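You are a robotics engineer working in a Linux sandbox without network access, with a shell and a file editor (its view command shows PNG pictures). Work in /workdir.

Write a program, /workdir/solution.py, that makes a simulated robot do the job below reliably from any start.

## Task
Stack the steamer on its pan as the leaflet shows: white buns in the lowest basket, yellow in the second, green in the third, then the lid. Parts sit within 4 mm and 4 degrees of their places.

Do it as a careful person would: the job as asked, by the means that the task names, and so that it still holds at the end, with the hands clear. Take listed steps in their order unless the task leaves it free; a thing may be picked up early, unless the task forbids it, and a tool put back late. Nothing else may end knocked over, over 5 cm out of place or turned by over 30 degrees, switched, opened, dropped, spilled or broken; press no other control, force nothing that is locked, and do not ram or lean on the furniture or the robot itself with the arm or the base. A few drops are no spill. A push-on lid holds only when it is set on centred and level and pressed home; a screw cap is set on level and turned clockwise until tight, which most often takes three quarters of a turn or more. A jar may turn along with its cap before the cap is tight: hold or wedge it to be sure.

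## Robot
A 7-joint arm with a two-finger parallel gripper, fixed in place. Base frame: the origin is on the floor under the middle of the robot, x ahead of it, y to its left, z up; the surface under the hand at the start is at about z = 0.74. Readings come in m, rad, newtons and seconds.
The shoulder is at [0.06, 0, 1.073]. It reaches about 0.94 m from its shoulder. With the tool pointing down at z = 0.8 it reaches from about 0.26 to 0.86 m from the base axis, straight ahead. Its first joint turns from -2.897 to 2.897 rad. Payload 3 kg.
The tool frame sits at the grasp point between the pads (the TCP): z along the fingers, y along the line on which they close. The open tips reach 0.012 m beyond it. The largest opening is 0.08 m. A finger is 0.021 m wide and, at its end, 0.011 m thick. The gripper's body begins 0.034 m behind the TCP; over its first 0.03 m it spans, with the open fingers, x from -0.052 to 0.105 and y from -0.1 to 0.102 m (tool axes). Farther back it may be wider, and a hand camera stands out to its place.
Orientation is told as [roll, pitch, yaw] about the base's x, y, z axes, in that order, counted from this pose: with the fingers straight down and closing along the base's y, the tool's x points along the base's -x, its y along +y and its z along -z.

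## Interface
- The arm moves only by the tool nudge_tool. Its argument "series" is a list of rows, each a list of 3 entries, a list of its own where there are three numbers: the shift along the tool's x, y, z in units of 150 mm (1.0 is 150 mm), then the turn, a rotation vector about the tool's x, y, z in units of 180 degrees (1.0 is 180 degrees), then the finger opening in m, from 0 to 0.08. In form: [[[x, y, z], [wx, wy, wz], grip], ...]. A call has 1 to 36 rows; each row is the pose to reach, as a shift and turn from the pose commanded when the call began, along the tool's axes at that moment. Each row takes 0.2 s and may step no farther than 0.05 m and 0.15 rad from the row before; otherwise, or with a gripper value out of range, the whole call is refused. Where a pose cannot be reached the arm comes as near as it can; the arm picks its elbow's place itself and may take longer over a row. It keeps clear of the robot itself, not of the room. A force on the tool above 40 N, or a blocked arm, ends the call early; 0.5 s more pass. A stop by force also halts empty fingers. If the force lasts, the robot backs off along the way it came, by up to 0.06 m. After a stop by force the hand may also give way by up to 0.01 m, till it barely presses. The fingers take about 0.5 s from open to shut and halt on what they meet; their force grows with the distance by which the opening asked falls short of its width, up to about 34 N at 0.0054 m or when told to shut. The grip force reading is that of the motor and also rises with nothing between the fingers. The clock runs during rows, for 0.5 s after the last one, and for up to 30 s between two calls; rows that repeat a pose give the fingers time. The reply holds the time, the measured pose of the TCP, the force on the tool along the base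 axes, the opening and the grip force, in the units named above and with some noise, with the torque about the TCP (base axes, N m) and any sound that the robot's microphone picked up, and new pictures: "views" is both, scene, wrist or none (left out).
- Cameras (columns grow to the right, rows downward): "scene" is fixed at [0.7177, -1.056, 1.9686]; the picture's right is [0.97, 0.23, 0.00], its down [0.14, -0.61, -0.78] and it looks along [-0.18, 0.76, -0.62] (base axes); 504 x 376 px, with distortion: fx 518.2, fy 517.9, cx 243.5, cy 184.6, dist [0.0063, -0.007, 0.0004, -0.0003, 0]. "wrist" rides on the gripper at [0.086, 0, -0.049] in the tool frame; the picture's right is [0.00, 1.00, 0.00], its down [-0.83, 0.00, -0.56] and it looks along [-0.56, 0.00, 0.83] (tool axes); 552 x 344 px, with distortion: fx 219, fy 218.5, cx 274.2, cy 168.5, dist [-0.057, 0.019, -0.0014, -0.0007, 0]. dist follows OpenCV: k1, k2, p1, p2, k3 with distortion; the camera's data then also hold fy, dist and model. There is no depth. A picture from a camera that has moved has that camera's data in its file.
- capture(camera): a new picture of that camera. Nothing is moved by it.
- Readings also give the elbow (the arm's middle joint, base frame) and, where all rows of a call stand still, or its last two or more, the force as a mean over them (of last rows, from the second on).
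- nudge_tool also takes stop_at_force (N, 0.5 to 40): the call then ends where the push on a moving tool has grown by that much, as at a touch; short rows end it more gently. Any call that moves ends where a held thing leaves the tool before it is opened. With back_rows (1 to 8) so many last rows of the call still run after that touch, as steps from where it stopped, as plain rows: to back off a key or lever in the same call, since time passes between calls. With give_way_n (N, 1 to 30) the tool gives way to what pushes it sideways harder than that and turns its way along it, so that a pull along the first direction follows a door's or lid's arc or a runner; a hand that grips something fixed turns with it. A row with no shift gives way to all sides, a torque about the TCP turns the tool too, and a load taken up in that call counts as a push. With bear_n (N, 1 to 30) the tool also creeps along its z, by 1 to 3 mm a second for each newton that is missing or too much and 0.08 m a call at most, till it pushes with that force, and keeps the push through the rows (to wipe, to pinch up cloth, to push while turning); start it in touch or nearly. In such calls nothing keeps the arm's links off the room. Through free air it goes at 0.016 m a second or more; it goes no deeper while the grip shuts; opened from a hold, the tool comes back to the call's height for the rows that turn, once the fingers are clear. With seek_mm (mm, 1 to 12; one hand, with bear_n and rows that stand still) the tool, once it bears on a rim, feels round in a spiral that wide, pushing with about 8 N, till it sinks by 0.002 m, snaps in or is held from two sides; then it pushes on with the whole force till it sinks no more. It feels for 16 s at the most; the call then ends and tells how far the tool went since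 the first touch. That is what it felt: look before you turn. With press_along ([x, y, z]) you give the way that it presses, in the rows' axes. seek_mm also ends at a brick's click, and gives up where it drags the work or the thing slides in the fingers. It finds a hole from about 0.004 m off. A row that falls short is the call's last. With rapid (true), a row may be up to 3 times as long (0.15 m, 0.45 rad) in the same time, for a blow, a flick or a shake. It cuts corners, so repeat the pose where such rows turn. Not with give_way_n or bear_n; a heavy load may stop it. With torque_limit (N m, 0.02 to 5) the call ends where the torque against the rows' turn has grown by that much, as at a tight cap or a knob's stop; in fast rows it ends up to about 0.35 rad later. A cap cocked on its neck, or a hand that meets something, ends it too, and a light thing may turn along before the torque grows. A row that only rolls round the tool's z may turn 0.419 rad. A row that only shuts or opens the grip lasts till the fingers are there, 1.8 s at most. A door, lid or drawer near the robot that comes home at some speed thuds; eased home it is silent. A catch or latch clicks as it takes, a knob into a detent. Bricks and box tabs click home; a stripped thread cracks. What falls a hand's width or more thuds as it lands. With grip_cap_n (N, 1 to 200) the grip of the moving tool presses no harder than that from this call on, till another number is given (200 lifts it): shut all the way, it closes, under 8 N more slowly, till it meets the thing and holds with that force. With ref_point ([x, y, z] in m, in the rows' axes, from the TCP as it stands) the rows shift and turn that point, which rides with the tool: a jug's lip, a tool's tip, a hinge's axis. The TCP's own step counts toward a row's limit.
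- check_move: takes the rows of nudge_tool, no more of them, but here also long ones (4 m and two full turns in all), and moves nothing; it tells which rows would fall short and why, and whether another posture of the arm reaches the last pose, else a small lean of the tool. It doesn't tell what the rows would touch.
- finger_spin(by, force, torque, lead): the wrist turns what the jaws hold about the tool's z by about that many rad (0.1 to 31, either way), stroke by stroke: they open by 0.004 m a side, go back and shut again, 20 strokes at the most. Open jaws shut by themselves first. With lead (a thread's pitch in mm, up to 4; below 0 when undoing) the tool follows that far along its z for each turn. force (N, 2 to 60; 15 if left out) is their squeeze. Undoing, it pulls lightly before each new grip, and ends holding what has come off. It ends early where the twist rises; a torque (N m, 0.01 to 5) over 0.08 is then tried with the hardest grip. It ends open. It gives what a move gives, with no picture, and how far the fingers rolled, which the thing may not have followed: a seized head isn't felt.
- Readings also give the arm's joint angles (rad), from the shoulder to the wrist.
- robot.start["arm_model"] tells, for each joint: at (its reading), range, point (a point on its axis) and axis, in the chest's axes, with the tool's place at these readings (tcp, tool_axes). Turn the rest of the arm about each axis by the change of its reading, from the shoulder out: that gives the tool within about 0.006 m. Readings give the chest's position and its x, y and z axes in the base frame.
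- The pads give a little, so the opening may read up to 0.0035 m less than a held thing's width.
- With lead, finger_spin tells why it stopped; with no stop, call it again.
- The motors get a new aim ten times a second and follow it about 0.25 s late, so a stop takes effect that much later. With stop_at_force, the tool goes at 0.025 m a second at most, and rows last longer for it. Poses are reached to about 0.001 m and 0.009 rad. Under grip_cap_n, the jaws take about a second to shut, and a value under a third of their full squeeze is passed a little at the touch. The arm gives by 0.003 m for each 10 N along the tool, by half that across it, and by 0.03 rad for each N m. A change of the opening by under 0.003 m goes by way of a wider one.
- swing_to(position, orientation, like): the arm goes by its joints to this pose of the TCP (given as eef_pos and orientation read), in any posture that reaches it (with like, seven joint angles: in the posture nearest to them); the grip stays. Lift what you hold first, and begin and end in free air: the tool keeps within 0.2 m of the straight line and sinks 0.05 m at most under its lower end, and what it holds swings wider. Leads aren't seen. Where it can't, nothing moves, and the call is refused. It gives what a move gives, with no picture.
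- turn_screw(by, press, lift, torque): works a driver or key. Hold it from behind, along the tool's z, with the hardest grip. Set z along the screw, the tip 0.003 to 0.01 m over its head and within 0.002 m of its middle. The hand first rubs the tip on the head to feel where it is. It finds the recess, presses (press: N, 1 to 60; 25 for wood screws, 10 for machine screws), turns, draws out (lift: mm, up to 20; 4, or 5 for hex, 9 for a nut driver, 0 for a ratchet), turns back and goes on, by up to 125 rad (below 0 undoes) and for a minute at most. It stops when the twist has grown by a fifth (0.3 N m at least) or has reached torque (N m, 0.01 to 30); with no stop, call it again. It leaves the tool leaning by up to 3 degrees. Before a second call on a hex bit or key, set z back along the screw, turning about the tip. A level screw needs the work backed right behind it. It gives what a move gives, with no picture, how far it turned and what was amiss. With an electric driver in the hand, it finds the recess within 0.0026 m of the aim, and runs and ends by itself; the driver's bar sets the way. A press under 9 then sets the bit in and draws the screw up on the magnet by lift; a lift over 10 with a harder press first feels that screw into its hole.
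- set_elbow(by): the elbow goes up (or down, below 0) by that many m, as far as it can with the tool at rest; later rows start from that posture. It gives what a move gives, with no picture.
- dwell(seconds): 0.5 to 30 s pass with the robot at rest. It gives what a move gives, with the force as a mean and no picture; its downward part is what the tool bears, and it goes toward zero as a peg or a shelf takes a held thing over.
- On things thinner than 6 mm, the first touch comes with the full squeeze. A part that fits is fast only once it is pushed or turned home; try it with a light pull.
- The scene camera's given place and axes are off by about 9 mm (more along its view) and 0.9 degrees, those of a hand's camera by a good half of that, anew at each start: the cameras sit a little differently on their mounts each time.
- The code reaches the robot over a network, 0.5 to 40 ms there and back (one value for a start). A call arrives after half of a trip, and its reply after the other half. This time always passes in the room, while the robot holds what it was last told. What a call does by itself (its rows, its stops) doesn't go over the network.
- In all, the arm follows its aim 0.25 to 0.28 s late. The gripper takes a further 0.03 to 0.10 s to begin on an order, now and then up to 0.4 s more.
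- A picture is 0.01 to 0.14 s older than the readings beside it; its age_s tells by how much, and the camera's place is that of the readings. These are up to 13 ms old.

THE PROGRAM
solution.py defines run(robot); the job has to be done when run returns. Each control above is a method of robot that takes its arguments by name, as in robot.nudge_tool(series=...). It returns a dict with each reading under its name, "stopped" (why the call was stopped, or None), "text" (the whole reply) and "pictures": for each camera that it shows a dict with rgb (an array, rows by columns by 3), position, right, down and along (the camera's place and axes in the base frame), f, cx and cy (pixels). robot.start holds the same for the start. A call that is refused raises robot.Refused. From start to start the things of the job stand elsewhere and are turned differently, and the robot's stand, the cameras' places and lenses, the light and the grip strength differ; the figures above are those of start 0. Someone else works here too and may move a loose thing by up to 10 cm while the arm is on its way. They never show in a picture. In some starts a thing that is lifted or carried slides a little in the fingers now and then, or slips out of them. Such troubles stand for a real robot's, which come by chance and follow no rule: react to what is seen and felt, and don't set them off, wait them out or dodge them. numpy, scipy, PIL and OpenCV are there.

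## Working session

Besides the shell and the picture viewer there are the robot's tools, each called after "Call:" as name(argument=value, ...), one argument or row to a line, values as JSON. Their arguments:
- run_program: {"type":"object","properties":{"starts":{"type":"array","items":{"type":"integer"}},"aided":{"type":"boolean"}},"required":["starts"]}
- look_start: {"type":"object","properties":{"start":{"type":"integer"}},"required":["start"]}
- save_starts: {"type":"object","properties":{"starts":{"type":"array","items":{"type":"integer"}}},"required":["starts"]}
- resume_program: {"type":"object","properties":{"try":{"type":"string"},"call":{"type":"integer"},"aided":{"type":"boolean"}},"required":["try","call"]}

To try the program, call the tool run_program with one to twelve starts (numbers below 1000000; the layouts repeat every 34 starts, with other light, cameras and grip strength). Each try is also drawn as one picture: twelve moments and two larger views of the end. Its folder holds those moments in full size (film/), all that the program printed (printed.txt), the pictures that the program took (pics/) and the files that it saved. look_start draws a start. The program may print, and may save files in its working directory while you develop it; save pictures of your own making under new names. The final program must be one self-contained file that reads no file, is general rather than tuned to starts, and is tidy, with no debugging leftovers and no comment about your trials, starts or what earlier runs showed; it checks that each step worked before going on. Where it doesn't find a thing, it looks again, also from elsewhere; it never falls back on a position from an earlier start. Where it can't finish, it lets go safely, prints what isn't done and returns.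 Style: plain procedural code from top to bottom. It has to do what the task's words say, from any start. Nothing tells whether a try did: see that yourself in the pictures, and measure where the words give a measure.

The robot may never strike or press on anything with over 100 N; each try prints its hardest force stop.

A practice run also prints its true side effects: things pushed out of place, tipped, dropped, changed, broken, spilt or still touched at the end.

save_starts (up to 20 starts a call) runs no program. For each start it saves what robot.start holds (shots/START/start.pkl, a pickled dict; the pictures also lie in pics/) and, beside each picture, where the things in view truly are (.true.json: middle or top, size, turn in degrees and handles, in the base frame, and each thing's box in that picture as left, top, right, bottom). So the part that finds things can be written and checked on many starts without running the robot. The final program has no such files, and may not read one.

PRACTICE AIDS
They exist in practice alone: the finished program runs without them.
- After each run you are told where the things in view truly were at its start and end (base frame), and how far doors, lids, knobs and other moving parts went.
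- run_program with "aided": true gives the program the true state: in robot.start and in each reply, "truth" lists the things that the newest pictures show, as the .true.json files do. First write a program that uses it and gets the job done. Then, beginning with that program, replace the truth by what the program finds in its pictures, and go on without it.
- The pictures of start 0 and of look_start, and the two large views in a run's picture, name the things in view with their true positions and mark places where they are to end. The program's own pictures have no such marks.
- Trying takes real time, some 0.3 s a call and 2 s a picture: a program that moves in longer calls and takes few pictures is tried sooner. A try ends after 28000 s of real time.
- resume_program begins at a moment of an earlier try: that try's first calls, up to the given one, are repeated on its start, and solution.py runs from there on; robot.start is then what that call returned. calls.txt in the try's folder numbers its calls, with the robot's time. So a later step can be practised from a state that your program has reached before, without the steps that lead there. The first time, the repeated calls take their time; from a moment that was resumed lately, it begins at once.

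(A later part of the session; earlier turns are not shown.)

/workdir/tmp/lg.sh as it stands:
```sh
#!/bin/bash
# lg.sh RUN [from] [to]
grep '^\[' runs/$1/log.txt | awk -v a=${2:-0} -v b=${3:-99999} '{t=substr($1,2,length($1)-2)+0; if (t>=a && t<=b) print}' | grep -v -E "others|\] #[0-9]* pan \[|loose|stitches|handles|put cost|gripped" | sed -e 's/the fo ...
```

```bash
cd /workdir && cat src/f_job.py
```

```text
# ---------------------------------------------------------------- close looks

def not_found(thing):
    avoid(arm["joints"])
    thing["measured"] = False
    world["missed"].append((thing["kind"], thing["p"]))
    return Trouble(f"the {name_of(thing['kind'])} is not where it was")


def find_pan():
    pan = world["pan"]
    for roll, distance in ((None, 0.2), (1.5, 0.24)):
        view = look_at(pan["p"] + PAN_H * UP, distance, (0.42, 0.2, 0.0), roll)
        place = measure_pan(view, pan["p"], 0.014)
        axes = None if place is None else read_handles(view, place)
        if axes is not None:
            pan.update(p=place, R=axes)
            return
    raise not_found(pan)


def find_basket(basket):
    """Its liner gives the pose; a slanting look at its stitches tells which way it is turned. True if they showed."""
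    for leans, roll in (((0.3, 0.1, -0.1), None), ((0.0, -0.2), 1.5)):
        pose = measure_basket(look_at(basket["p"] + LINER_H * UP, 0.19, leans, roll), guesses_round(basket["p"]))
        if pose:
            break
    else:
        raise not_found(basket)
    basket.update(p=pose[0], R=pose[1])
    for roll in (None, 0.8, -0.8, 2.0, 0.0):
        axes = read_stitches(look_at(basket["p"] + 0.04 * UP, 0.25, (-0.48, -0.35, -0.2), roll), *pose)
        log("stitches", roll, axes is not None and np.degrees(yaw_of(axes)))
        if axes is not None:
            basket["R"] = axes
            return True
    return False


def find_lid(lid):
    for leans, roll in (((0.42, 0.2, 0.0), None), ((0.2, 0.0, -0.2), 1.5)):
        view = look_at(lid["p"] + LID_H * UP, 0.14, leans, roll)
        pose = measure_lid(view, lid["p"], np.eye(3), 0.016)
        if pose:
            lid.update(p=pose[0], R=pose[1])
            return
    raise not_found(lid)


def follow_top(view):
    """Measure the top basket and follow the stack if it has been shifted. True if it shows."""
    top = world["stack"][-1]
    pose = measure_basket(view, [(top["p"], top["R"])], least=8)
    if pose is None:
        spotted = [(place, top["R"]) for kind, place, _ in spot_things(view, top["p"][2]) if kind == "basket"]
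        pose = measure_basket(view, spotted, least=8)
    if pose is None or abs(pose[0][2] - top["p"][2]) > 0.015:
        return False
    if apart(pose[0], top["p"]) > 0.006:
        twist = turn_z(yaw_of(pose[1] @ top["R"].T))
        for thing in [world["pan"]] + world["stack"][:-1] + world["laid"]:
            thing["p"] = np.r_[pose[0][:2], top["p"][2]] + twist @ (thing["p"] - top["p"])
            thing["R"] = twist @ thing["R"]
    top.update(p=np.r_[pose[0][:2], top["p"][2]], R=turn_z(yaw_of(pose[1])))
    return True


def find_stray():
    """The basket or lid that has fallen on the stack, or None."""
    kind, seat, axes = next_kind(), next_seat(), basket_turns()[0]
    view = look_at(seat + LINER_H * UP, 0.2, (0.42, 0.2, 0.0))
    if kind == "basket":
        spotted = [(place, axes) for seen, place, _ in spot_things(view, seat[2]) if seen == kind]
        pose = measure_basket(view, spotted[:1] + guesses_round(seat, axes))
    else:
        pixels = project(view, plane_grid(seat + LID_H * UP, 0.04, 0.004))
        covered = tan_share(sample(view["red"], pixels), sample(view["yellow"], pixels)).mean() > 0.5
        pose = covered and measure_lid(view, seat, axes, 0.04, np.eye(6)[:5])
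    log("stray", pose and (pose[0] - seat, np.degrees(tilt_of(pose[1]))))
    if pose and pose[0][2] > seat[2] - 0.02 and apart(pose[0], seat) < RIM_R:
        return {"kind": kind, "p": pose[0], "R": pose[1]}
    return None


def stack_middle():
    """Halfway between the pan's axis and the top basket's, at that basket's height."""
    top = (world["stack"] or [world["pan"]])[-1]["p"]
    return np.r_[(top[:2] + world["pan"]["p"][:2]) / 2, top[2]]


def bun_places():
    return stack_middle() + circle(BUN_RING, LINER_H, 3) @ world["pan"]["R"].T


def in_stack(thing):
    return apart(thing["p"], world["pan"]["p"]) < RIM_R


def inspect_buns():
    """Note which buns lie right in the top basket; the others in it count as loose."""
    top, colour = world["stack"][-1], COLOURS[len(world["stack"]) - 1]
    world["loose"] = [thing for thing in world["loose"] if not in_stack(thing)]
    elsewhere = sum(thing["kind"] == colour and thing.get("score", 1) > 0.5 for thing in world["loose"])
    looks = []
    view_log.clear()
    for distance, roll in ((0.15, None), (0.15, 2.2), (0.2, 0.7), (0.26, -0.8)):
        view = look_at(top["p"] + LINER_H * UP, distance, (0.42, 0.2, 0.0), roll)
        if follow_top(view):
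            looks.append(buns_in(view, top, colour))
            if len(looks[-1]) + elsewhere >= 3:
                break
    if not looks:
        raise Trouble("the top basket is not in sight")
    world["laid"] = [bun for bun in world["laid"] if bun["kind"] != colour]
    for bun in max(looks, key=len):
        miss = min(apart(bun["p"], goal) for goal in bun_places())
        log("inspect", colour, bun["p"], miss, len(looks), view_log)
        world["laid" if not is_toppled(bun) and near_enough(miss - 0.0003) else "loose"].append(bun)


def spots_under(bun, reach):
    middle = middle_of(bun)
    return patch(np.r_[middle[:2], support_at(middle)], reach)


def measure_again(thing, view):
    """Update a thing's pose from a picture taken on the way to it."""
    kind = thing["kind"]
    if kind == "basket":
        pose = measure_basket(view, [(thing["p"], thing["R"])], least=8 if in_stack(thing) else 14)
    elif kind == "lid":
        pose = measure_lid(view, thing["p"], thing["R"], 0.012, np.eye(6)[:5 if in_stack(thing) else 2])
    else:
        bun = measure_bun(view, kind, spots_under(thing, 0.018), thing["R"])
        pose = bun and (bun["p"], bun["R"])
    if pose is None:
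        raise not_found(thing)
    log("seen", kind, pose[0], "moved", pose[0] - thing["p"], view_log[-1:])
    thing.update(p=pose[0], R=pose[1], measured=True)


def measure_held():
    """Update where the held basket or lid sits in the fingers."""
    view, held = photo(), arm["held"]
    place, axes = arm["p"] + arm["R"] @ held["p"], arm["R"] @ held["R"]
    x, y, z = arm["R"].T
    if held["kind"] == "basket":
        swung = [turn(angle * way) for angle, way in ((0, y), (0.15, y), (-0.15, y), (0.15, x), (-0.15, x))]
        pose = measure_basket(view, [(arm["p"] + swing @ (place - arm["p"]), swing @ axes) for swing in swung], least=10)
    else:
        none = np.zeros(3)
        pose = measure_lid(view, place, axes, 0.008, np.array([[*x, *none], [*z, *none], [*y, *none], [*none, *y]]))
    if pose:
        log("held", held["kind"], (pose[0] - place) @ arm["R"], np.degrees(Rotation.from_matrix(axes.T @ pose[1]).as_rotvec()))
        held.update(p=(pose[0] - arm["p"]) @ arm["R"], R=arm["R"].T @ pose[1])
    else: log("held not seen")  # dev


# ---------------------------------------------------------------- choosing how to hold things

def righting_grips(bun):
    """Like grips_for, for a toppled bun: best across its full width, and so that the hand can swing its top upwards."""
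    tilt, yaws = tilt_of(bun["R"]), np.arange(36) * np.pi / 18
    sides = turn([0, -tilt, 0]) @ all_turns(36)
    grips = [(np.array([x, 0, z]), lean, extra) for x, z, extra in ((0, 0.007, 0), (-0.008, 0.011, 4), (0.008, 0.011, 4))
             for lean in np.arange(-0.65, 1.0, 0.1)]

    def cost(lean):
        upwards = np.cos(yaws) if tilt < 3 else np.sign(lean)
        swing = upwards * (lean - np.where(upwards > 0, RIGHTING_LEANS[0], RIGHTING_LEANS[-1]))
        return 8 * np.maximum(tilt - swing - 0.7, 0) + 2 * (1 - lean * upwards) + 20 * np.abs(np.sin(tilt) * np.sin(yaws))

    return (np.concatenate([BUN_WAIST * UP - sides @ tool_axes(0, lean) @ middle for middle, lean, _ in grips]),
            np.concatenate([sides @ tool_axes(0, lean) for _, lean, _ in grips]),
            np.array([cost(lean) + extra for _, lean, extra in grips]))


def grips_for(thing):
    """Ways to hold a thing, by grip and side: the tool's places and axes in its frame, and costs."""
    kind, sides = thing["kind"], all_turns(36)
    if kind == "basket":
        sides = all_turns(WALL_FACETS, turn_z(np.pi / WALL_FACETS))
        grips = [([0, side * WALL_R, 0.039], lean, 4 * lean) for side in (-1, 1) for lean in (0, 0.2)]
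    elif kind == "lid":
        grips = [([0, 0, 0.039], lean, 4 * abs(lean)) for lean in (0, 0.12, 0.24, 0.36, -0.15)]
    else:
        grips = [(BUN_WAIST * UP - tool_axes(0, lean) @ [x, 0, z], lean, 2 * abs(lean) + extra)
                 for aside, z, extra in BUN_GRIPS for x in (-aside, aside)
                 for lean in (0, 0.1, 0.2, 0.3, 0.45, 0.6, 0.7, 0.8, 0.9, 1.0, -0.1, -0.2, -0.3, -0.4, -0.5, -0.57)]
        grips = [(offset, lean, cost) for offset, lean, cost in grips
                 if offset[2] - 0.012 * np.cos(lean) - 0.0095 * abs(np.sin(lean)) > 0.003]
    return (np.concatenate([sides @ offset for offset, _, _ in grips]),
            np.concatenate([sides @ tool_axes(0, lean) for _, lean, _ in grips]),
            np.outer([cost for _, _, cost in grips], np.ones(len(sides))))


def openings_for(kind):
    """The opening to come in with, a narrower one for tight places, one to let go, and the width when held."""
    return {"basket": (0.036, 0.026, 0.026, 0.012), "lid": (0.05, 0.04, 0.04, 0.0285)}.get(kind, (0.066, 0.055, 0.052, 0.0465))


def cost_of(places, axes, openings, rings, least=0.0003):
    """How awkward it is to come down on each pose; infinite where less than the least gap is left."""
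    joints, span = posture(places, axes)
    fits = reachable(joints, span) & reachable(*posture(places + 0.04 * UP, axes))
    gap = np.zeros(len(places))
    if fits.any():
        gap[fits] = np.clip(clearance(places[fits], axes[fits], joints[fits], openings, rings), 0, 0.015)
    strain = 0.1 * np.abs(joints[:, 6] + 0.8) + 0.15 * roll_needed(joints) + 10 * np.maximum(0.27 - span, 0)
    wrists = (places - 0.26 * axes[..., 2])[:, None, :2]
    known = np.array([world["pan"]["p"][:2], arm["shoulder"][:2]] + world["area"])
    straying = 40 * np.maximum(np.linalg.norm(wrists - known, axis=2).min(axis=1) - 0.15, 0) * (axes[:, 2, 2] > -0.6)
    return np.where(gap > least, 0.007 / (gap + 0.001) + strain + straying + unease(joints), np.inf)


def choose_grip(thing, rings, goal=None):
    """The best (cost, place, axes, opening) to take a thing with, so that it can also reach its goal.

    A goal is a place, axes, and the number of turns at which the thing looks the same.
    """
    offsets, axes, base = righting_grips(thing) if is_toppled(thing) else grips_for(thing)
    wide, narrow, release, width = openings_for(thing["kind"])
    if goal and not is_toppled(thing):
        place, pose, count = goal
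        putting = cost_of(place + offsets @ pose.T, pose @ axes, [release], rings, least=0.004)
        putting = putting.reshape(len(base), count, -1).min(axis=1)
        base = base + np.tile(np.where(np.isfinite(putting), np.minimum(2 * putting, 7), 11), count)
    places, poses = thing["p"] + offsets @ thing["R"].T, thing["R"] @ axes
    cost = base.ravel() + [cost_of(places, poses, [wide, width], rings), cost_of(places, poses, [narrow], rings) + 0.4]
    which, best = np.unravel_index(cost.argmin(), cost.shape)
    return cost.min(), offsets[best], axes[best], (wide, narrow)[which]


def held_at(places, turns):
    """The tool poses that bring the held thing to these places and axes."""
    axes = turns @ arm["held"]["R"].T
    return places - axes @ arm["held"]["p"], axes


def choose_turn(places, turns):
    """Of some poses to set the held thing down in, the best one's cost and number."""
    cost = cost_of(*held_at(places, turns), openings_for(arm["held"]["kind"])[2:3], obstacles(), least=0.003)
    return cost.min(), cost.argmin()


def upright_at(place, opening, rings):
    """The best (cost, axes) for the tool to stand upright at a place."""
    axes = all_turns(36, TOOL_DOWN)
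    cost = cost_of(np.tile(place, (36, 1)), axes, [opening], rings)
    return cost.min(), axes[cost.argmin()]


# ---------------------------------------------------------------- taking and putting

def rise(height, step=0.012):
    place, axes = arm["aim"]
    place = pull_in_reach(place + height * UP, axes, margin=0.001)
    if glide(place, axes, step) and glide(place, axes, step):
        raise Trouble("the hand was stopped")


def grip(thing, goal=None):
    """Look at a thing from just above it, come down and shut the fingers on it."""
    kind = thing["kind"]
    for attempt in range(4):
        cost, offset, axes, opening = choose_grip(thing, obstacles(thing), goal)
        if not np.isfinite(cost):
            raise Trouble(f"the fingers have no room round the {name_of(kind)}")
        log("grip", kind, cost, offset, np.degrees(yaw_of(axes)), np.degrees(tilt_of(-axes)), opening)
        pose, before = thing["R"] @ axes, dict(thing)
        travel(pull_in_reach(thing["p"] + thing["R"] @ offset + 0.07 * UP, pose, margin=0.001), pose)
        measure_again(thing, photo())
        same_turn = np.abs(thing["R"] - before["R"]).max() < 0.1
        if same_turn and (attempt or cost < 2 or apart(before["p"], thing["p"]) < 0.002):
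            break
    else:
        raise not_found(thing)
    place, pose = thing["p"] + thing["R"] @ offset, thing["R"] @ axes
    arm["grip"] = opening
    if creep(place + 0.04 * UP, pose, step=0.008, force=4) or creep(place, pose, step=0.005, force=4):
        avoid(arm["joints"])
        raise Trouble(f"the fingers met something on the way to the {name_of(kind)}")
    set_grip(0, cap=15 if kind in COLOURS else 200)
    log("closed", arm["width"], arm["p"] - place)
    if not (0.021 if is_toppled(thing) else 0.005) > openings_for(kind)[3] - arm["width"] > -0.005:
        avoid(arm["joints"])
        set_grip(opening)
        raise Trouble(f"the fingers missed the {name_of(kind)}")
    if kind in COLOURS:
        bun, share = fit_bun(photo(), kind, spots_under(thing, 0.006), [thing["R"]])
        log("gripped", (bun["p"] - thing["p"]) @ arm["R"], share)
        thing["p"] = bun["p"] if share > 0.7 else thing["p"]
    pose = arm["R"].T @ thing["R"]
    between = (thing["p"] - arm["p"]) @ arm["R"]
    between[1] = -(offset @ axes)[1]
    arm["held"] = {"kind": kind, "p": between, "R": pose, "width": arm["width"], "toppled": is_toppled(thing)}


def release():
    """Open the fingers a little and draw them out upwards."""
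    opening = openings_for(arm["held"]["kind"])[2]
    arm["held"] = None
    set_grip(opening)
    rise(0.024, step=0.003)
    rise(0.04)
    set_grip(OPEN)


def take(thing, goal=None):
    """Grip a loose thing and lift it."""
    grip(thing, goal)
    world.update(loose=without(world["loose"], thing), laid=without(world["laid"], thing))
    rise(0.02, step=0.004)
    rise(0.05)


def put(place, axes):
    """Lower the held thing to a pose until it rests, let go and rise. Returns the thing."""
    kind = arm["held"]["kind"]
    slack = 0.01 if kind in COLOURS else 0.004
    for _ in range(2):
        tool, pose = held_at(place, axes)
        travel(pull_in_reach(tool + 0.065 * UP, pose, margin=0.001), pose)
        if kind not in COLOURS:
            measure_held()
        tool, pose = held_at(place, axes)
        if not any(creep(tool + height * UP, pose, step, force=3)
                   for height, step in ((0.045, 0.005), (0.013, 0.004), (0.003, 0.002))):
            if not glide(tool - 0.007 * UP, pose, step=0.001, force=2):
                raise Trouble(f"there is nothing under the {name_of(kind)}")
        log("touch", arm["p"] - tool)
        if arm["p"][2] < tool[2] + slack:
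            release()
            return {"kind": kind, "p": place, "R": axes}
        avoid(arm["joints"])
        rise(0.05)
    raise Trouble(f"the {name_of(kind)} does not go down")


def free_spots(radius):
    """Free places on the table, between those where parts have stood, the handiest first."""
    spots = np.array([[*(a + share * (b - a)), world["table"]] for share in (0, 0.25, 0.5, 0.75, 1)
                      for a, b in itertools.combinations(world["area"], 2)]).reshape(-1, 3)
    room = np.minimum(gap_to(spots + 0.006 * UP, obstacles(), within=0.2) - radius, 0.08)
    cost = [0.3 * apart(spot, arm["p"]) + abs(apart(spot, arm["shoulder"]) - 0.56) for spot in spots] - 4 * room
    chosen = []
    for i in np.argsort(cost):
        if room[i] > 0.008 and all(apart(spots[i], other) > 0.05 for other in chosen + world["blocked"][-4:]):
            chosen.append(spots[i])
    return chosen


def put_aside():
    """Set the held thing down on the table, where it is easy to take again."""
    kind, turns = arm["held"]["kind"], all_turns(36)
    if arm["held"]["toppled"]:
        return right_bun()
    best = (np.inf, None, None)
    for spot in free_spots(BUN_R if kind in COLOURS else RIM_R):
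        cost, i = choose_turn(spot, turns)
        if kind in COLOURS:
            cost += 2 * min(upright_at(spot + 0.02 * UP, OPEN, obstacles(levels=COLOURS.index(kind) + 1))[0], 10)
        best = min(best, (cost, spot, turns[i]), key=lambda option: option[0])
        if best[0] < 2.5:
            break
    if best[1] is None:
        raise Trouble(f"there is no free spot for the {name_of(kind)}")
    log("aside", best[0], best[1])
    world["blocked"].append(best[1])
    world["loose"].append(put(*best[1:]))
    world["blocked"].pop()


def right_bun():
    """Swing the toppled bun's top upwards and let go as low as the hand can get, so that it rocks onto its base."""
    held, ways = arm["held"], []
    poses = [tool_axes(0, lean) @ held["R"] for lean in RIGHTING_LEANS]
    for spot in free_spots(BUN_R):
        cramped = 60 * max(0.085 - gap_to(spot + 0.006 * UP[None], obstacles())[0], 0)
        for pose in poses:
            turns = all_turns(36, pose)
            places = np.array([resting(spot, axes) for axes in turns])
            fall = max(0.008 - over_table(*held_at(places, turns)).min(), 0.003)
            cost, i = choose_turn(places + fall * UP, turns)
            cost += cramped + 100 * fall + np.interp(tilt_of(pose), (0.7, 1.05, 1.35, np.pi), (0, 3, 14, 24))
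            ways.append((cost, places[i] + fall * UP, turns[i], spot))
    cost, place, axes, spot = min(ways, key=lambda way: way[0], default=[np.inf] * 4)
    if not np.isfinite(cost):
        raise Trouble(f"there is no free spot for the {name_of(held['kind'])}")
    log("righting", cost, place, np.degrees(tilt_of(axes)), "fall", place[2] - resting(spot, axes)[2], "lean", np.degrees(tilt_of(-held_at(place, axes)[1])))
    world["blocked"].append(spot)
    tool, pose = held_at(place, axes)
    travel(pull_in_reach(tool + 0.05 * UP, pose, margin=0.001), pose)
    if creep(tool, pose, step=0.004, force=3) and arm["p"][2] > tool[2] + 0.01:
        avoid(arm["joints"])
        raise Trouble(f"the {name_of(held['kind'])} does not go down")
    release()
    world["blocked"].pop()
    world["loose"].append({"kind": held["kind"], "p": spot, "R": np.eye(3)})
    raise Trouble(f"the {name_of(held['kind'])} may have rolled")


# ---------------------------------------------------------------- the job

def near_enough(miss):
    """Whether a part may stay where it is; each near miss since the last headway allows a little more."""
    fine = miss < min(0.002 + 0.0003 * world["near_misses"], 0.0031)
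    world["near_misses"] += not fine and miss < 0.004
    return fine


def next_kind():
    """The kind of part that the leaflet asks for next."""
    level = len(world["stack"])
    if level and still_needed(COLOURS[level - 1]):
        return COLOURS[level - 1]
    return "basket" if level < 3 else "lid"


def next_seat():
    """Where the underside of the next basket, or of the lid, belongs."""
    return np.r_[stack_middle()[:2], world["table"] + PAN_SEAT + BASKET_SEAT * len(world["stack"])]


def basket_turns():
    return all_turns(2, world["pan"]["R"] @ turn_z(np.pi / 2))


def clear_shadow():
    """Move buns that lie in a loose basket, or that would be hard to reach behind the taller stack."""
    level = len(world["stack"])
    for bun in [thing for thing in world["loose"] if thing["kind"] in COLOURS]:
        def cost_at(levels):
            used_up = COLOURS[level:min(levels, COLOURS.index(bun["kind"]))]
            gone = [thing for thing in world["loose"] if thing["kind"] in used_up]
            return choose_grip(bun, obstacles(bun, *gone, levels=levels))[0]

        costs = [cost_at(levels) for levels in range(level, COLOURS.index(bun["kind"]) + 2)]
        last_chance = costs[-1] > costs[0] + 2.5 and min(costs[1:]) > costs[0] + 0.3
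        if last_chance or support_at(bun["p"]) > world["table"] + TRAY_FLOOR:
            log("shadow", np.array(costs))
            take(bun)
            put_aside()


def make_room(thing):
    """If the fingers have hardly any room round a thing, move the neighbour that is in their way."""
    def effort(part, *gone):
        return choose_grip(part, obstacles(part, *gone))[0]

    now = effort(thing)
    if now < 6:
        return
    in_sight = world["loose"] + [bun for bun in world["laid"] if bun["kind"] == thing["kind"]]
    for other in sorted(without(in_sight, thing), key=lambda other: apart(other["p"], thing["p"]))[:4]:
        if max(effort(thing, other), effort(other)) < now - 4:
            log("room", other["kind"], other["p"], now)
            if other["kind"] == "basket":
                find_basket(other)
            take(other)
            put_aside()
            return


def take_off(thing):
    """Move a basket or lid that lies wrongly on the stack to the table, and check the buns under it."""
    take(thing)
    put_aside()
    if world["stack"]:
        inspect_buns()


def add_basket():
    if not world["stack"]:
        find_pan()
    clear_shadow()
    basket = min(loose("basket"), key=lambda thing: apart(thing["p"], world["pan"]["p"]))
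    turn_known = find_basket(basket)
    make_room(basket)
    if not turn_known:
        take(basket)
        put_aside()
        return
    seat, turns = next_seat(), basket_turns()
    take(basket, (seat, turns[0], 2))
    basket = put(seat, turns[choose_turn(seat, turns)[1]])
    world["loose"].append(basket)
    view = look_at(seat + LINER_H * UP, 0.15, (0.42, 0.2, 0.0))
    pose = measure_basket(view, guesses_round(seat, basket["R"]))
    if pose is None:
        raise Trouble("the basket is not on the stack")
    basket.update(p=pose[0], R=pose[1])
    log("placed basket", pose[0] - seat, np.degrees(tilt_of(pose[1])))
    if apart(pose[0], seat) < 0.005 and abs(pose[0][2] - seat[2]) < 0.0025 and tilt_of(pose[1]) < np.radians(2):
        basket.update(p=np.r_[pose[0][:2], seat[2]], R=turn_z(yaw_of(pose[1])))
        world["stack"].append(world["loose"].pop())
    else:
        take_off(basket)


def top_is_askew():
    top = world["stack"][-1]
    twist = wrap(yaw_of(top["R"] @ basket_turns()[0].T), np.pi)
    return not near_enough(max(apart(top["p"], world["pan"]["p"]), 0.05 * abs(twist)))


def centre_top():
    """Slide the top basket, with what is in it, onto the pan's axis."""
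    top = world["stack"][-1]
    log("centring", top["p"] - world["pan"]["p"])
    axes = max(basket_turns(), key=lambda axes: np.trace(axes.T @ top["R"]))
    grip(top)
    glide(*held_at(np.r_[world["pan"]["p"][:2], top["p"][2]], axes), step=0.001, force=8)
    release()
    top["R"] = axes
    inspect_buns()


def add_bun(colour):
    top = world["stack"][-1]["p"]
    bun = min(loose(colour), key=lambda thing: apart(thing["p"], top))
    make_room(bun)
    others = [thing for thing in world["laid"] + without(world["loose"], bun) if thing["kind"] == colour and in_stack(thing)]
    free = [goal for goal in bun_places() if all(apart(goal, other["p"]) > 0.03 for other in others)]
    goal = min(free, key=lambda place: apart(place, bun["p"])) if in_stack(bun) else free[0]
    take(bun, (goal, world["pan"]["R"], 36))
    turns = all_turns(180)
    cost, best = choose_turn(goal, turns)
    log("put cost", cost)
    if np.isfinite(cost):
        world["laid"].append(put(goal, turns[best]))
        inspect_buns()
    else:
        put_aside()


def knob_height(lid):
    """How far the lid's knob stands above where it should, felt with the fingertips."""
    knob = lid["p"] + (KNOB_H + 0.012) * UP
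    pose = upright_at(knob + 0.01 * UP, 0, obstacles())[1]
    travel(knob + 0.025 * UP, pose)
    set_grip(0.004)
    creep(knob + 0.008 * UP, pose, step=0.003, force=3)
    glide(knob - 0.006 * UP, pose, step=0.001, force=2)
    height = arm["p"][2] - knob[2]
    rise(0.04)
    set_grip(OPEN)
    return height


def add_lid():
    lid = loose("lid")[0]
    find_lid(lid)
    make_room(lid)
    seat, turns = next_seat(), all_turns(4, world["pan"]["R"])
    take(lid, (seat, turns[0], 4))
    lid = put(seat, turns[choose_turn(seat, turns)[1]])
    world["loose"].append(lid)
    find_lid(lid)
    twist, height = wrap(yaw_of(lid["R"] @ turns[0].T), np.pi / 2), knob_height(lid)
    log("placed lid", lid["p"] - seat, np.degrees(twist), height)
    if near_enough(max(apart(lid["p"], world["pan"]["p"]) - 0.0005, 0.05 * abs(twist), height)):
        world["laid"].append(world["loose"].pop())
    else:
        lid["p"] = lid["p"] + max(height, 0) * UP
        take_off(lid)


def next_step():
    kind = next_kind()
    if world["stack"] and top_is_askew():
        centre_top()
    elif kind == "basket":
        add_basket()
    elif kind == "lid":
        add_lid()
    else:
        add_bun(kind)


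def free_hand():
    """After a trouble: get clear, and set down whatever is still held."""
    if arm["held"]:
        put_aside()
    else:
        rise(0.07 if arm["p"][2] < world["table"] + 0.3 else 0.0, step=0.006)
        set_grip(OPEN)


def recover():
    """After a trouble: free the hand and see what is on the stack."""
    free_hand()
    if world["pan"] is None or "R" not in world["pan"]:
        return
    stray = None if next_kind() in COLOURS else find_stray()
    world["loose"] = [thing for thing in world["loose"] if thing["kind"] in COLOURS or not in_stack(thing)]
    if stray:
        world["loose"].append(stray)
        take_off(stray)
    elif world["stack"]:
        inspect_buns()


def withdraw():
    """End with an empty hand, well above the work; what is still held is set down on what lies under it."""
    with contextlib.suppress(Trouble, arm["robot"].Refused):
        free_hand()
    with contextlib.suppress(Trouble, arm["robot"].Refused):
        if arm["held"]:
            glide(np.r_[arm["p"][:2], world["table"]], arm["R"], step=0.004, force=3)
            release()
    with contextlib.suppress(Trouble, arm["robot"].Refused):
        view_from(azimuth_of(arm["p"]), 0.49)


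def run(robot):
    robot = Recorder(robot)  # dev
    arm.update(robot=robot, grip=OPEN, held=None, failed=[])
    take_reading(robot.start)
    arm["aim"] = (arm["p"], arm["R"])
    arm["shoulder"] = np.array(robot.start["chest position"]) + robot.start["arm_model"]["point"][0]
    world.update(mount=np.zeros(6), table=0.74, pan=None, tray=None, leaflet=None,
                 loose=[], stack=[], laid=[], area=[], missed=[], blocked=[], near_misses=0)
    most, stalls, troubles, surveyed = 0, 0, 0, False
    if "RESUME" in globals(): most, troubles, surveyed = RESUME()  # dev
    while still_needed("lid") and stalls < MAX_STALLS:
        try:
            if not surveyed:
                if troubles:
                    recover()
                survey(offset=np.radians((0, 8, -8)[troubles % 3]))
                surveyed = True
            next_step()
        except (Trouble, robot.Refused) as trouble:
            print(f"Looking again: {trouble}.")
            log("TROUBLE", trouble); dump(f"trouble{troubles}")
            troubles, surveyed = troubles + 1, False
        count = len(world["stack"]) + len(world["laid"])
        stalls += 1
        if count > most:
            most, stalls, world["near_misses"], world["blocked"], arm["failed"] = count, 0, 0, [], []
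    withdraw()
    missing = [f"{still_needed(kind)} {name_of(kind)}(s)" for kind in KINDS if still_needed(kind)]
    print(f"Not done. Not in place: {', '.join(missing)}." if missing else "The steamer is stacked.")
```

```bash
cd /workdir && W=150 tmp/lg.sh 047_start212 828 | grep -v -e " liner " -e " way " -e " closed " | head -150
```

```text
[828] #510 inspect white [0.1982 0.3805 0.8126] 0.0008 1 [(0.69, 0.47), (0.88, 0.54), (0.4, 0.58)]
[828] #510 inspect white [0.2295 0.4355 0.8126] 0.0004 1 [(0.69, 0.47), (0.88, 0.54), (0.4, 0.58)]
[828] #510 inspect white [0.261 0.3813 0.8126] 0.0004 1 [(0.69, 0.47), (0.88, 0.54), (0.4, 0.58)]
[850] #519 grip basket 1.6475 [0.0726 0.0144 0.039 ] -78.75 0.0 0.036
[853] #522 seen basket [0.0373 0.5951 0.7402] moved [ 0.0001 -0.0003 0.0001] [(0.4, 0.58)]
[868] #532 held basket [ 0.0006 -0.0005 0.0005] [-0.0098 -0.5912 0.1342]
[877] #536 touch [-0.0005 0.0004 -0.0001]
[887] #543 placed basket [-0.0004 0.0005 0.0001] 0.1319
[887] #543 grip yellow 3.9149 [-0. -0.0071 0.0213] -90.0 5.7296 0.066
[898] #547 seen yellow [0.47 0.4177 0.7442] moved [-0.0009 0.0019 0. ] [(1.0, 0.32)]
[898] #547 grip yellow 3.7216 [-0. -0.0071 0.0213] -90.0 5.7296 0.066
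[904] #550 seen yellow [0.4702 0.4177 0.7442] moved [0.0003 0. 0. ] [(1.0, 0.31)]
[927] #563 touch [0.0001 0.0003 0. ]
[936] #570 inspect yellow [0.2293 0.4368 0.8566] 0.0005 1 [(1.0, 0.45), (0.0, 0.15, 0.0, 93, -105, 0.0, 122, -90)]
[936] #570 grip yellow 3.9762 [0.001 0.0059 0.022 ] -100.0 0.0 0.066
[949] #575 seen yellow [0.4622 0.5375 0.7442] moved [-0.0009 0.0013 0. ] [(1.0, 0.38)]
[965] #587 DROP yellow [0.351 0.5052 0.9562] stack [0.2299 0.3997 0.7402] 2
[967] #590 TROUBLE test drop of yellow
[996] #604 inspect yellow [0.2295 0.4367 0.8566] 0.0007 4 [(1.0, 0.51), (0.0, 0.13, 0.0, 93, -150, 0.0, 65, -150), (0.99, 0.47), (0.0, 0.19, 0.0, 93, 
[1017] #625 grip yellow 19.1669 [0.0025 0.0004 0.026 ] 10.0 32.6586 0.066
[1054] #629 seen yellow [0.3308 0.4058 0.7707] moved [-0.0031 -0.0007 0.0305] [(0.51, 0.16, 1.0, 152, -165)]
[1054] #629 TROUBLE the fingers have no room round the yellow bun
[1068] #636 inspect yellow [0.2295 0.4364 0.8566] 0.0002 1 [(1.0, 0.47), (0.0, 0.09, 0.0, 93, 150, 0.0, 122, 0)]
[1096] #658 grip yellow 15.1848 [0. 0. 0.0235] 10.0 28.6479 0.055
[1125] #662 seen yellow [0.3306 0.4056 0.7707] moved [-0.012 0.0003 0.0305] [(0.24, 0.14, 1.0, 152, -165)]
[1125] #662 TROUBLE the fingers have no room round the yellow bun
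[1160] #678 inspect yellow [0.2294 0.4363 0.8566] 0.0003 4 [(1.0, 0.49), (0.0, 0.1, 0.0, 93, 180, 0.0, 65, 150), (0.99, 0.51), (0.0, 0.17, 0.0, 93, -6
[1183] #699 TROUBLE the fingers have no room round the yellow bun
[1221] #714 inspect yellow [0.2293 0.4364 0.8566] 0.0003 4 [(0.96, 0.48), (0.0, 0.13, 0.0, 93, -105, 0.0, 122, -120), (0.99, 0.49), (0.0, 0.14, 0.0, 9
[1242] #735 TROUBLE the fingers have no room round the yellow bun
[1277] #750 inspect yellow [0.2295 0.4368 0.8566] 0.0007 4 [(1.0, 0.5), (0.0, 0.15, 0.0, 93, -150, 0.0, 122, -165), (1.0, 0.48), (0.0, 0.17, 0.0, 93, 
[1299] #771 grip yellow 15.4054 [0. 0. 0.0235] 10.0 28.6479 0.055
[1317] #775 seen yellow [0.3302 0.4058 0.7707] moved [-0.0124 0.0021 0.0305] [(0.22, 0.13, 1.0, 152, -165)]
[1317] #775 TROUBLE the fingers have no room round the yellow bun
[1344] #791 inspect yellow [0.2297 0.4364 0.8566] 0.0005 4 [(1.0, 0.47), (0.0, 0.11, 0.0, 93, 165, 0.0, 122, 0), (1.0, 0.49), (0.0, 0.16, 0.0, 93, -30
[1366] #812 TROUBLE the fingers have no room round the yellow bun
[1407] #827 inspect yellow [0.2296 0.4365 0.8566] 0.0004 4 [(0.97, 0.48), (0.0, 0.13, 0.0, 93, -105, 0.0, 122, -120), (1.0, 0.49), (0.0, 0.16, 0.0, 93
[1427] #848 TROUBLE the fingers have no room round the yellow bun
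[1468] #863 inspect yellow [0.2294 0.4366 0.8566] 0.0005 4 [(0.97, 0.49), (0.0, 0.13, 0.0, 93, -75, 0.0, 122, -120), (1.0, 0.49), (0.0, 0.17, 0.0, 93,
[1490] #884 grip yellow 14.953 [0. 0. 0.0235] 10.0 28.6479 0.055
[1509] #888 seen yellow [0.3309 0.4042 0.7707] moved [-0.0122 -0.001 0.0305] [(0.18, 0.12, 1.0, 152, 180)]
[1509] #888 grip yellow 24.1286 [ 0.0085 -0.0022 0.0006] -8.5328 173.9299 0.066
[1513] #891 seen yellow [0.3308 0.4042 0.7707] moved [-0.0001 0.0001 0. ] [(1.0, 0.0)]
[1526] #898 righting 18.9046 [0.0286 0.4318 0.7709] 112.8252 fall 0.003 lean 63.0263
[1560] #908 TROUBLE the yellow bun may have rolled
[1573] #917 inspect yellow [0.224 0.4358 0.8566] 0.0005 1 [(1.0, 0.45)]
[1594] #938 grip yellow 5.5871 [-0.0071 0. 0.0213] 180.0 5.7296 0.066
[1612] #943 seen yellow [0.1026 0.437 0.7707] moved [ 0.0088 -0.0043 0.0305] [(0.4, 0.2, 0.81, 152, 150)]
[1612] #943 grip yellow 2.8461 [-0.0069 0. 0.0101] 0.0 97.569 0.066
[1625] #949 seen yellow [0.0848 0.4431 0.7646] moved [-0.0178 0.0061 -0.0061] [(0.65, 0.0, 0.86, 93, -15)]
[1625] #949 grip yellow 4.8102 [-0.0049 0. 0.006 ] -180.0 135.9718 0.066
[1630] #952 seen yellow [0.0854 0.4429 0.7646] moved [ 0.0006 -0.0002 0. ] [(0.81, 0.0, 0.82, 152, -15)]
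[1643] #959 righting 6.2034 [0.0349 0.444 0.7936] 49.8349 fall 0.0385 lean 85.9438
[1669] #966 TROUBLE the yellow bun may have rolled
[1681] #975 inspect yellow [0.2241 0.4359 0.8566] 0.0005 1 [(0.99, 0.45), (0.0, 0.15, 0.0, 93, -135, 0.0, 122, -90)]
[1704] #996 grip yellow 3.689 [-0.0035 0.0061 0.0213] -60.0 5.7296 0.066
[1721] #1001 seen yellow [0.042 0.4264 0.7712] moved [-0.0003 0.0005 0.031 ] [(0.31, 0.1, 1.0, 180, 0)]
[1721] #1001 grip yellow 4.777 [0.0013 0.0034 0.005 ] 70.0 148.4873 0.066
[1733] #1007 seen yellow [0.0428 0.425 0.7712] moved [ 0.0008 -0.0014 0. ] [(0.85, 0.0, 0.85, 180, 0)]
[1746] #1014 righting 9.0251 [0.0347 0.4447 0.8094] 56.4715 fall 0.0527 lean 91.6732
[1777] #1024 TROUBLE the yellow bun may have rolled
[1788] #1033 inspect yellow [0.2241 0.436 0.8566] 0.0006 1 [(1.0, 0.47), (0.0, 0.17, 0.0, 93, -105, 0.0, 65, 60)]
[1810] #1054 grip yellow 3.6782 [-0.0024 0.0066 0.0213] -70.0 5.7296 0.066
[1828] #1060 seen yellow [0.0433 0.4506 0.7707] moved [ 0.0032 -0.0045 0.0305] [(0.43, 0.11, 1.0, 152, 120)]
[1828] #1060 grip yellow 2.2655 [-0.0056 -0. 0.0069] -180.0 126.2169 0.066
[1839] #1066 seen yellow [0.0456 0.4528 0.7707] moved [0.0023 0.0021 0. ] [(0.51, 0.0, 1.0, 152, 150)]
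[1839] #1066 grip yellow 2.99 [-0.0069 0. 0.0101] 0.0 97.569 0.066
[1849] #1072 seen yellow [0.0457 0.4524 0.7707] moved [ 0.0001 -0.0003 0. ] [(1.0, 0.0)]
[1861] #1079 righting 5.3426 [0.0279 0.5489 0.7716] 57.6577 fall 0.0146 lean 40.1092
[1884] #1086 TROUBLE the yellow bun may have rolled
[1894] #1094 inspect yellow [0.2243 0.4359 0.8566] 0.0006 1 [(1.0, 0.46), (0.0, 0.17, 0.0, 93, -30, 0.0, 122, 60)]
[1921] #1116 grip yellow 3.672 [0. 0.0071 0.0213] -90.0 5.7296 0.066
[1936] #1120 seen yellow [0.0479 0.5478 0.7402] moved [-0.001 0.0004 0. ] [(1.0, 0.36)]
[1958] #1133 touch [ 0. 0.0004 -0.0001]
[1967] #1140 inspect yellow [0.2242 0.4359 0.8566] 0.0006 1 [(1.0, 0.5), (1.0, 0.45), (0.0, 0.13, 0.0, 93, 15, 0.0, 122, -150)]
[1967] #1140 inspect yellow [0.1908 0.3822 0.8566] 0.0007 1 [(1.0, 0.5), (1.0, 0.45), (0.0, 0.13, 0.0, 93, 15, 0.0, 122, -150)]
[1967] #1140 grip yellow 4.345 [-0. -0.0071 0.0213] -90.0 5.7296 0.066
[1974] #1144 seen yellow [0.5532 0.6497 0.7402] moved [0.0016 0.0032 0. ] [(1.0, 0.33)]
[1974] #1144 grip yellow 4.3712 [-0.0024 -0.0066 0.0213] 70.0 5.7296 0.066
[1981] #1147 seen yellow [0.553 0.6497 0.7402] moved [-0.0002 0. 0. ] [(1.0, 0.35)]
[1996] #1157 DROP yellow [0.3939 0.562 0.8973] stack [0.2235 0.3991 0.7402] 2
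[1998] #1160 TROUBLE test drop of yellow
[2019] #1175 inspect yellow [0.1907 0.3821 0.8566] 0.0007 4 [(0.96, 0.36), (1.0, 0.47), (0.0, 0.17, 0.0, 93, 135, 0.0, 122, 150), (0.94, 0.38), (1.0, 
[2019] #1175 inspect yellow [0.2245 0.4359 0.8566] 0.001 4 [(0.96, 0.36), (1.0, 0.47), (0.0, 0.17, 0.0, 93, 135, 0.0, 122, 150), (0.94, 0.38), (1.0, 0
[2041] #1196 grip yellow 4.9996 [ 0.0045 -0.0054 0.0213] 130.0 5.7296 0.055
[2059] #1200 seen yellow [0.3999 0.5631 0.7442] moved [-0.0007 0.0006 0. ] [(1.0, 0.53)]
[2084] #1214 touch [0.0005 0.0001 0.0003]
[2093] #1221 inspect yellow [0.1907 0.3821 0.8566] 0.0006 1 [(0.88, 0.43), (0.99, 0.51), (1.0, 0.51)]
[2093] #1221 inspect yellow [0.2243 0.4359 0.8566] 0.0006 1 [(0.88, 0.43), (0.99, 0.51), (1.0, 0.51)]
[2093] #1221 inspect yellow [0.2541 0.3803 0.8566] 0.0002 1 [(0.88, 0.43), (0.99, 0.51), (1.0, 0.51)]
[2106] #1228 grip basket 1.771 [0.0726 0.0144 0.039 ] -78.75 0.0 0.036
[2110] #1232 seen basket [-0.1919 0.4915 0.7401] moved [-0.0001 -0.0001 0.0001] [(1.0, 0.51)]
[2128] #1242 held basket [ 0.0004 -0.0002 0.0003] [-0.1826 -0.2305 0.0155]
[2135] #1246 touch [-0.0003 0.0008 -0.0001]
[2145] #1253 placed basket [ 0.0001 0.0005 -0.0002] 0.1478
[2145] #1253 grip green 3.3156 [ 0.001 -0.0059 0.022 ] -80.0 0.0 0.066
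[2155] #1259 seen green [0.4246 0.6603 0.7402] moved [0.0015 0.0024 0. ] [(1.0, 0.29)]
[2155] #1259 grip green 3.3093 [ 0.001 -0.0059 0.022 ] -80.0 0.0 0.066
[2159] #1262 seen green [0.4246 0.6601 0.7402] moved [-0. -0.0003 0. ] [(1.0, 0.39)]
[2182] #1276 touch [-0.0004 0.0002 0. ]
[2191] #1283 inspect green [0.2238 0.4364 0.9006] 0.0006 1 [(0.99, 0.49), (0.0, 0.15, 0.0, 93, 45, 0.0, 65, 120)]
[2191] #1283 grip green 3.7663 [0.0045 0.0054 0.0213] -130.0 5.7296 0.066
[2202] #1288 seen green [0.584 0.322 0.7402] moved [0.0014 0.0008 0. ] [(1.0, 0.41)]
[2224] #1302 touch [ 0.0003 -0.0001 0. ]
[2233] #1309 inspect green [0.2239 0.4366 0.9006] 0.0007 1 [(1.0, 0.51), (1.0, 0.41), (0.0, 0.12, 0.0, 93, -165, 0.0, 65, 90)]
[2233] #1309 inspect green [0.1917 0.3818 0.9006] 0.0003 1 [(1.0, 0.51), (1.0, 0.41), (0.0, 0.12, 0.0, 93, -165, 0.0, 65, 90)]
[2233] #1309 grip green 4.0474 [0.007 0.0012 0.0213] -170.0 5.7296 0.066
[2243] #1313 seen green [0.6392 0.5067 0.7402] moved [0.0012 0.0027 0. ] [(1.0, 0.33)]
[2243] #1313 grip green 3.9918 [0.007 0.0012 0.0213] -170.0 5.7296 0.066
[2247] #1316 seen green [0.6391 0.507 0.7402] moved [-0.0001 0.0003 0. ] [(1.0, 0.42)]
[2272] #1331 touch [0.0003 0.0002 0.0002]
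[2281] #1338 inspect green [0.1914 0.3816 0.9006] 0.0002 1 [(0.96, 0.42), (1.0, 0.51), (1.0, 0.53)]
[2281] #1338 inspect green [0.2239 0.4366 0.9006] 0.0008 1 [(0.96, 0.42), (1.0, 0.51), (1.0, 0.53)]
[2281] #1338 inspect green [0.2548 0.3805 0.9006] 0.0001 1 [(0.96, 0.42), (1.0, 0.51), (1.0, 0.53)]
[2286] #1343 lid [0.2275 0.6105 0.7402] 0.0 1.0
[2286] #1343 grip lid 2.016 [0. 0. 0.039] -60.0 6.8755 0.05
[2292] #1348 lid [0.2274 0.6105 0.7402] 0.0 1.0
[2292] #1348 seen lid [0.2274 0.6105 0.7402] moved [-0.0001 0.0001 0. ] [(1.0, 0.53)]
[2307] #1357 lid [0.2234 0.399 0.9993] 0.3799 0.918
[2307] #1357 held lid [ 0.0003 -0. 0. ] [-0.0248 -0.0142 0.2501]
[2315] #1361 touch [-0.0002 -0.0001 0. ]
[2324] #1368 lid [0.223 0.3993 0.9342] 0.0 1.0
[2336] #1374 placed lid [-0.0005 -0.0001 0. ] -0.0808 -0.0004
```

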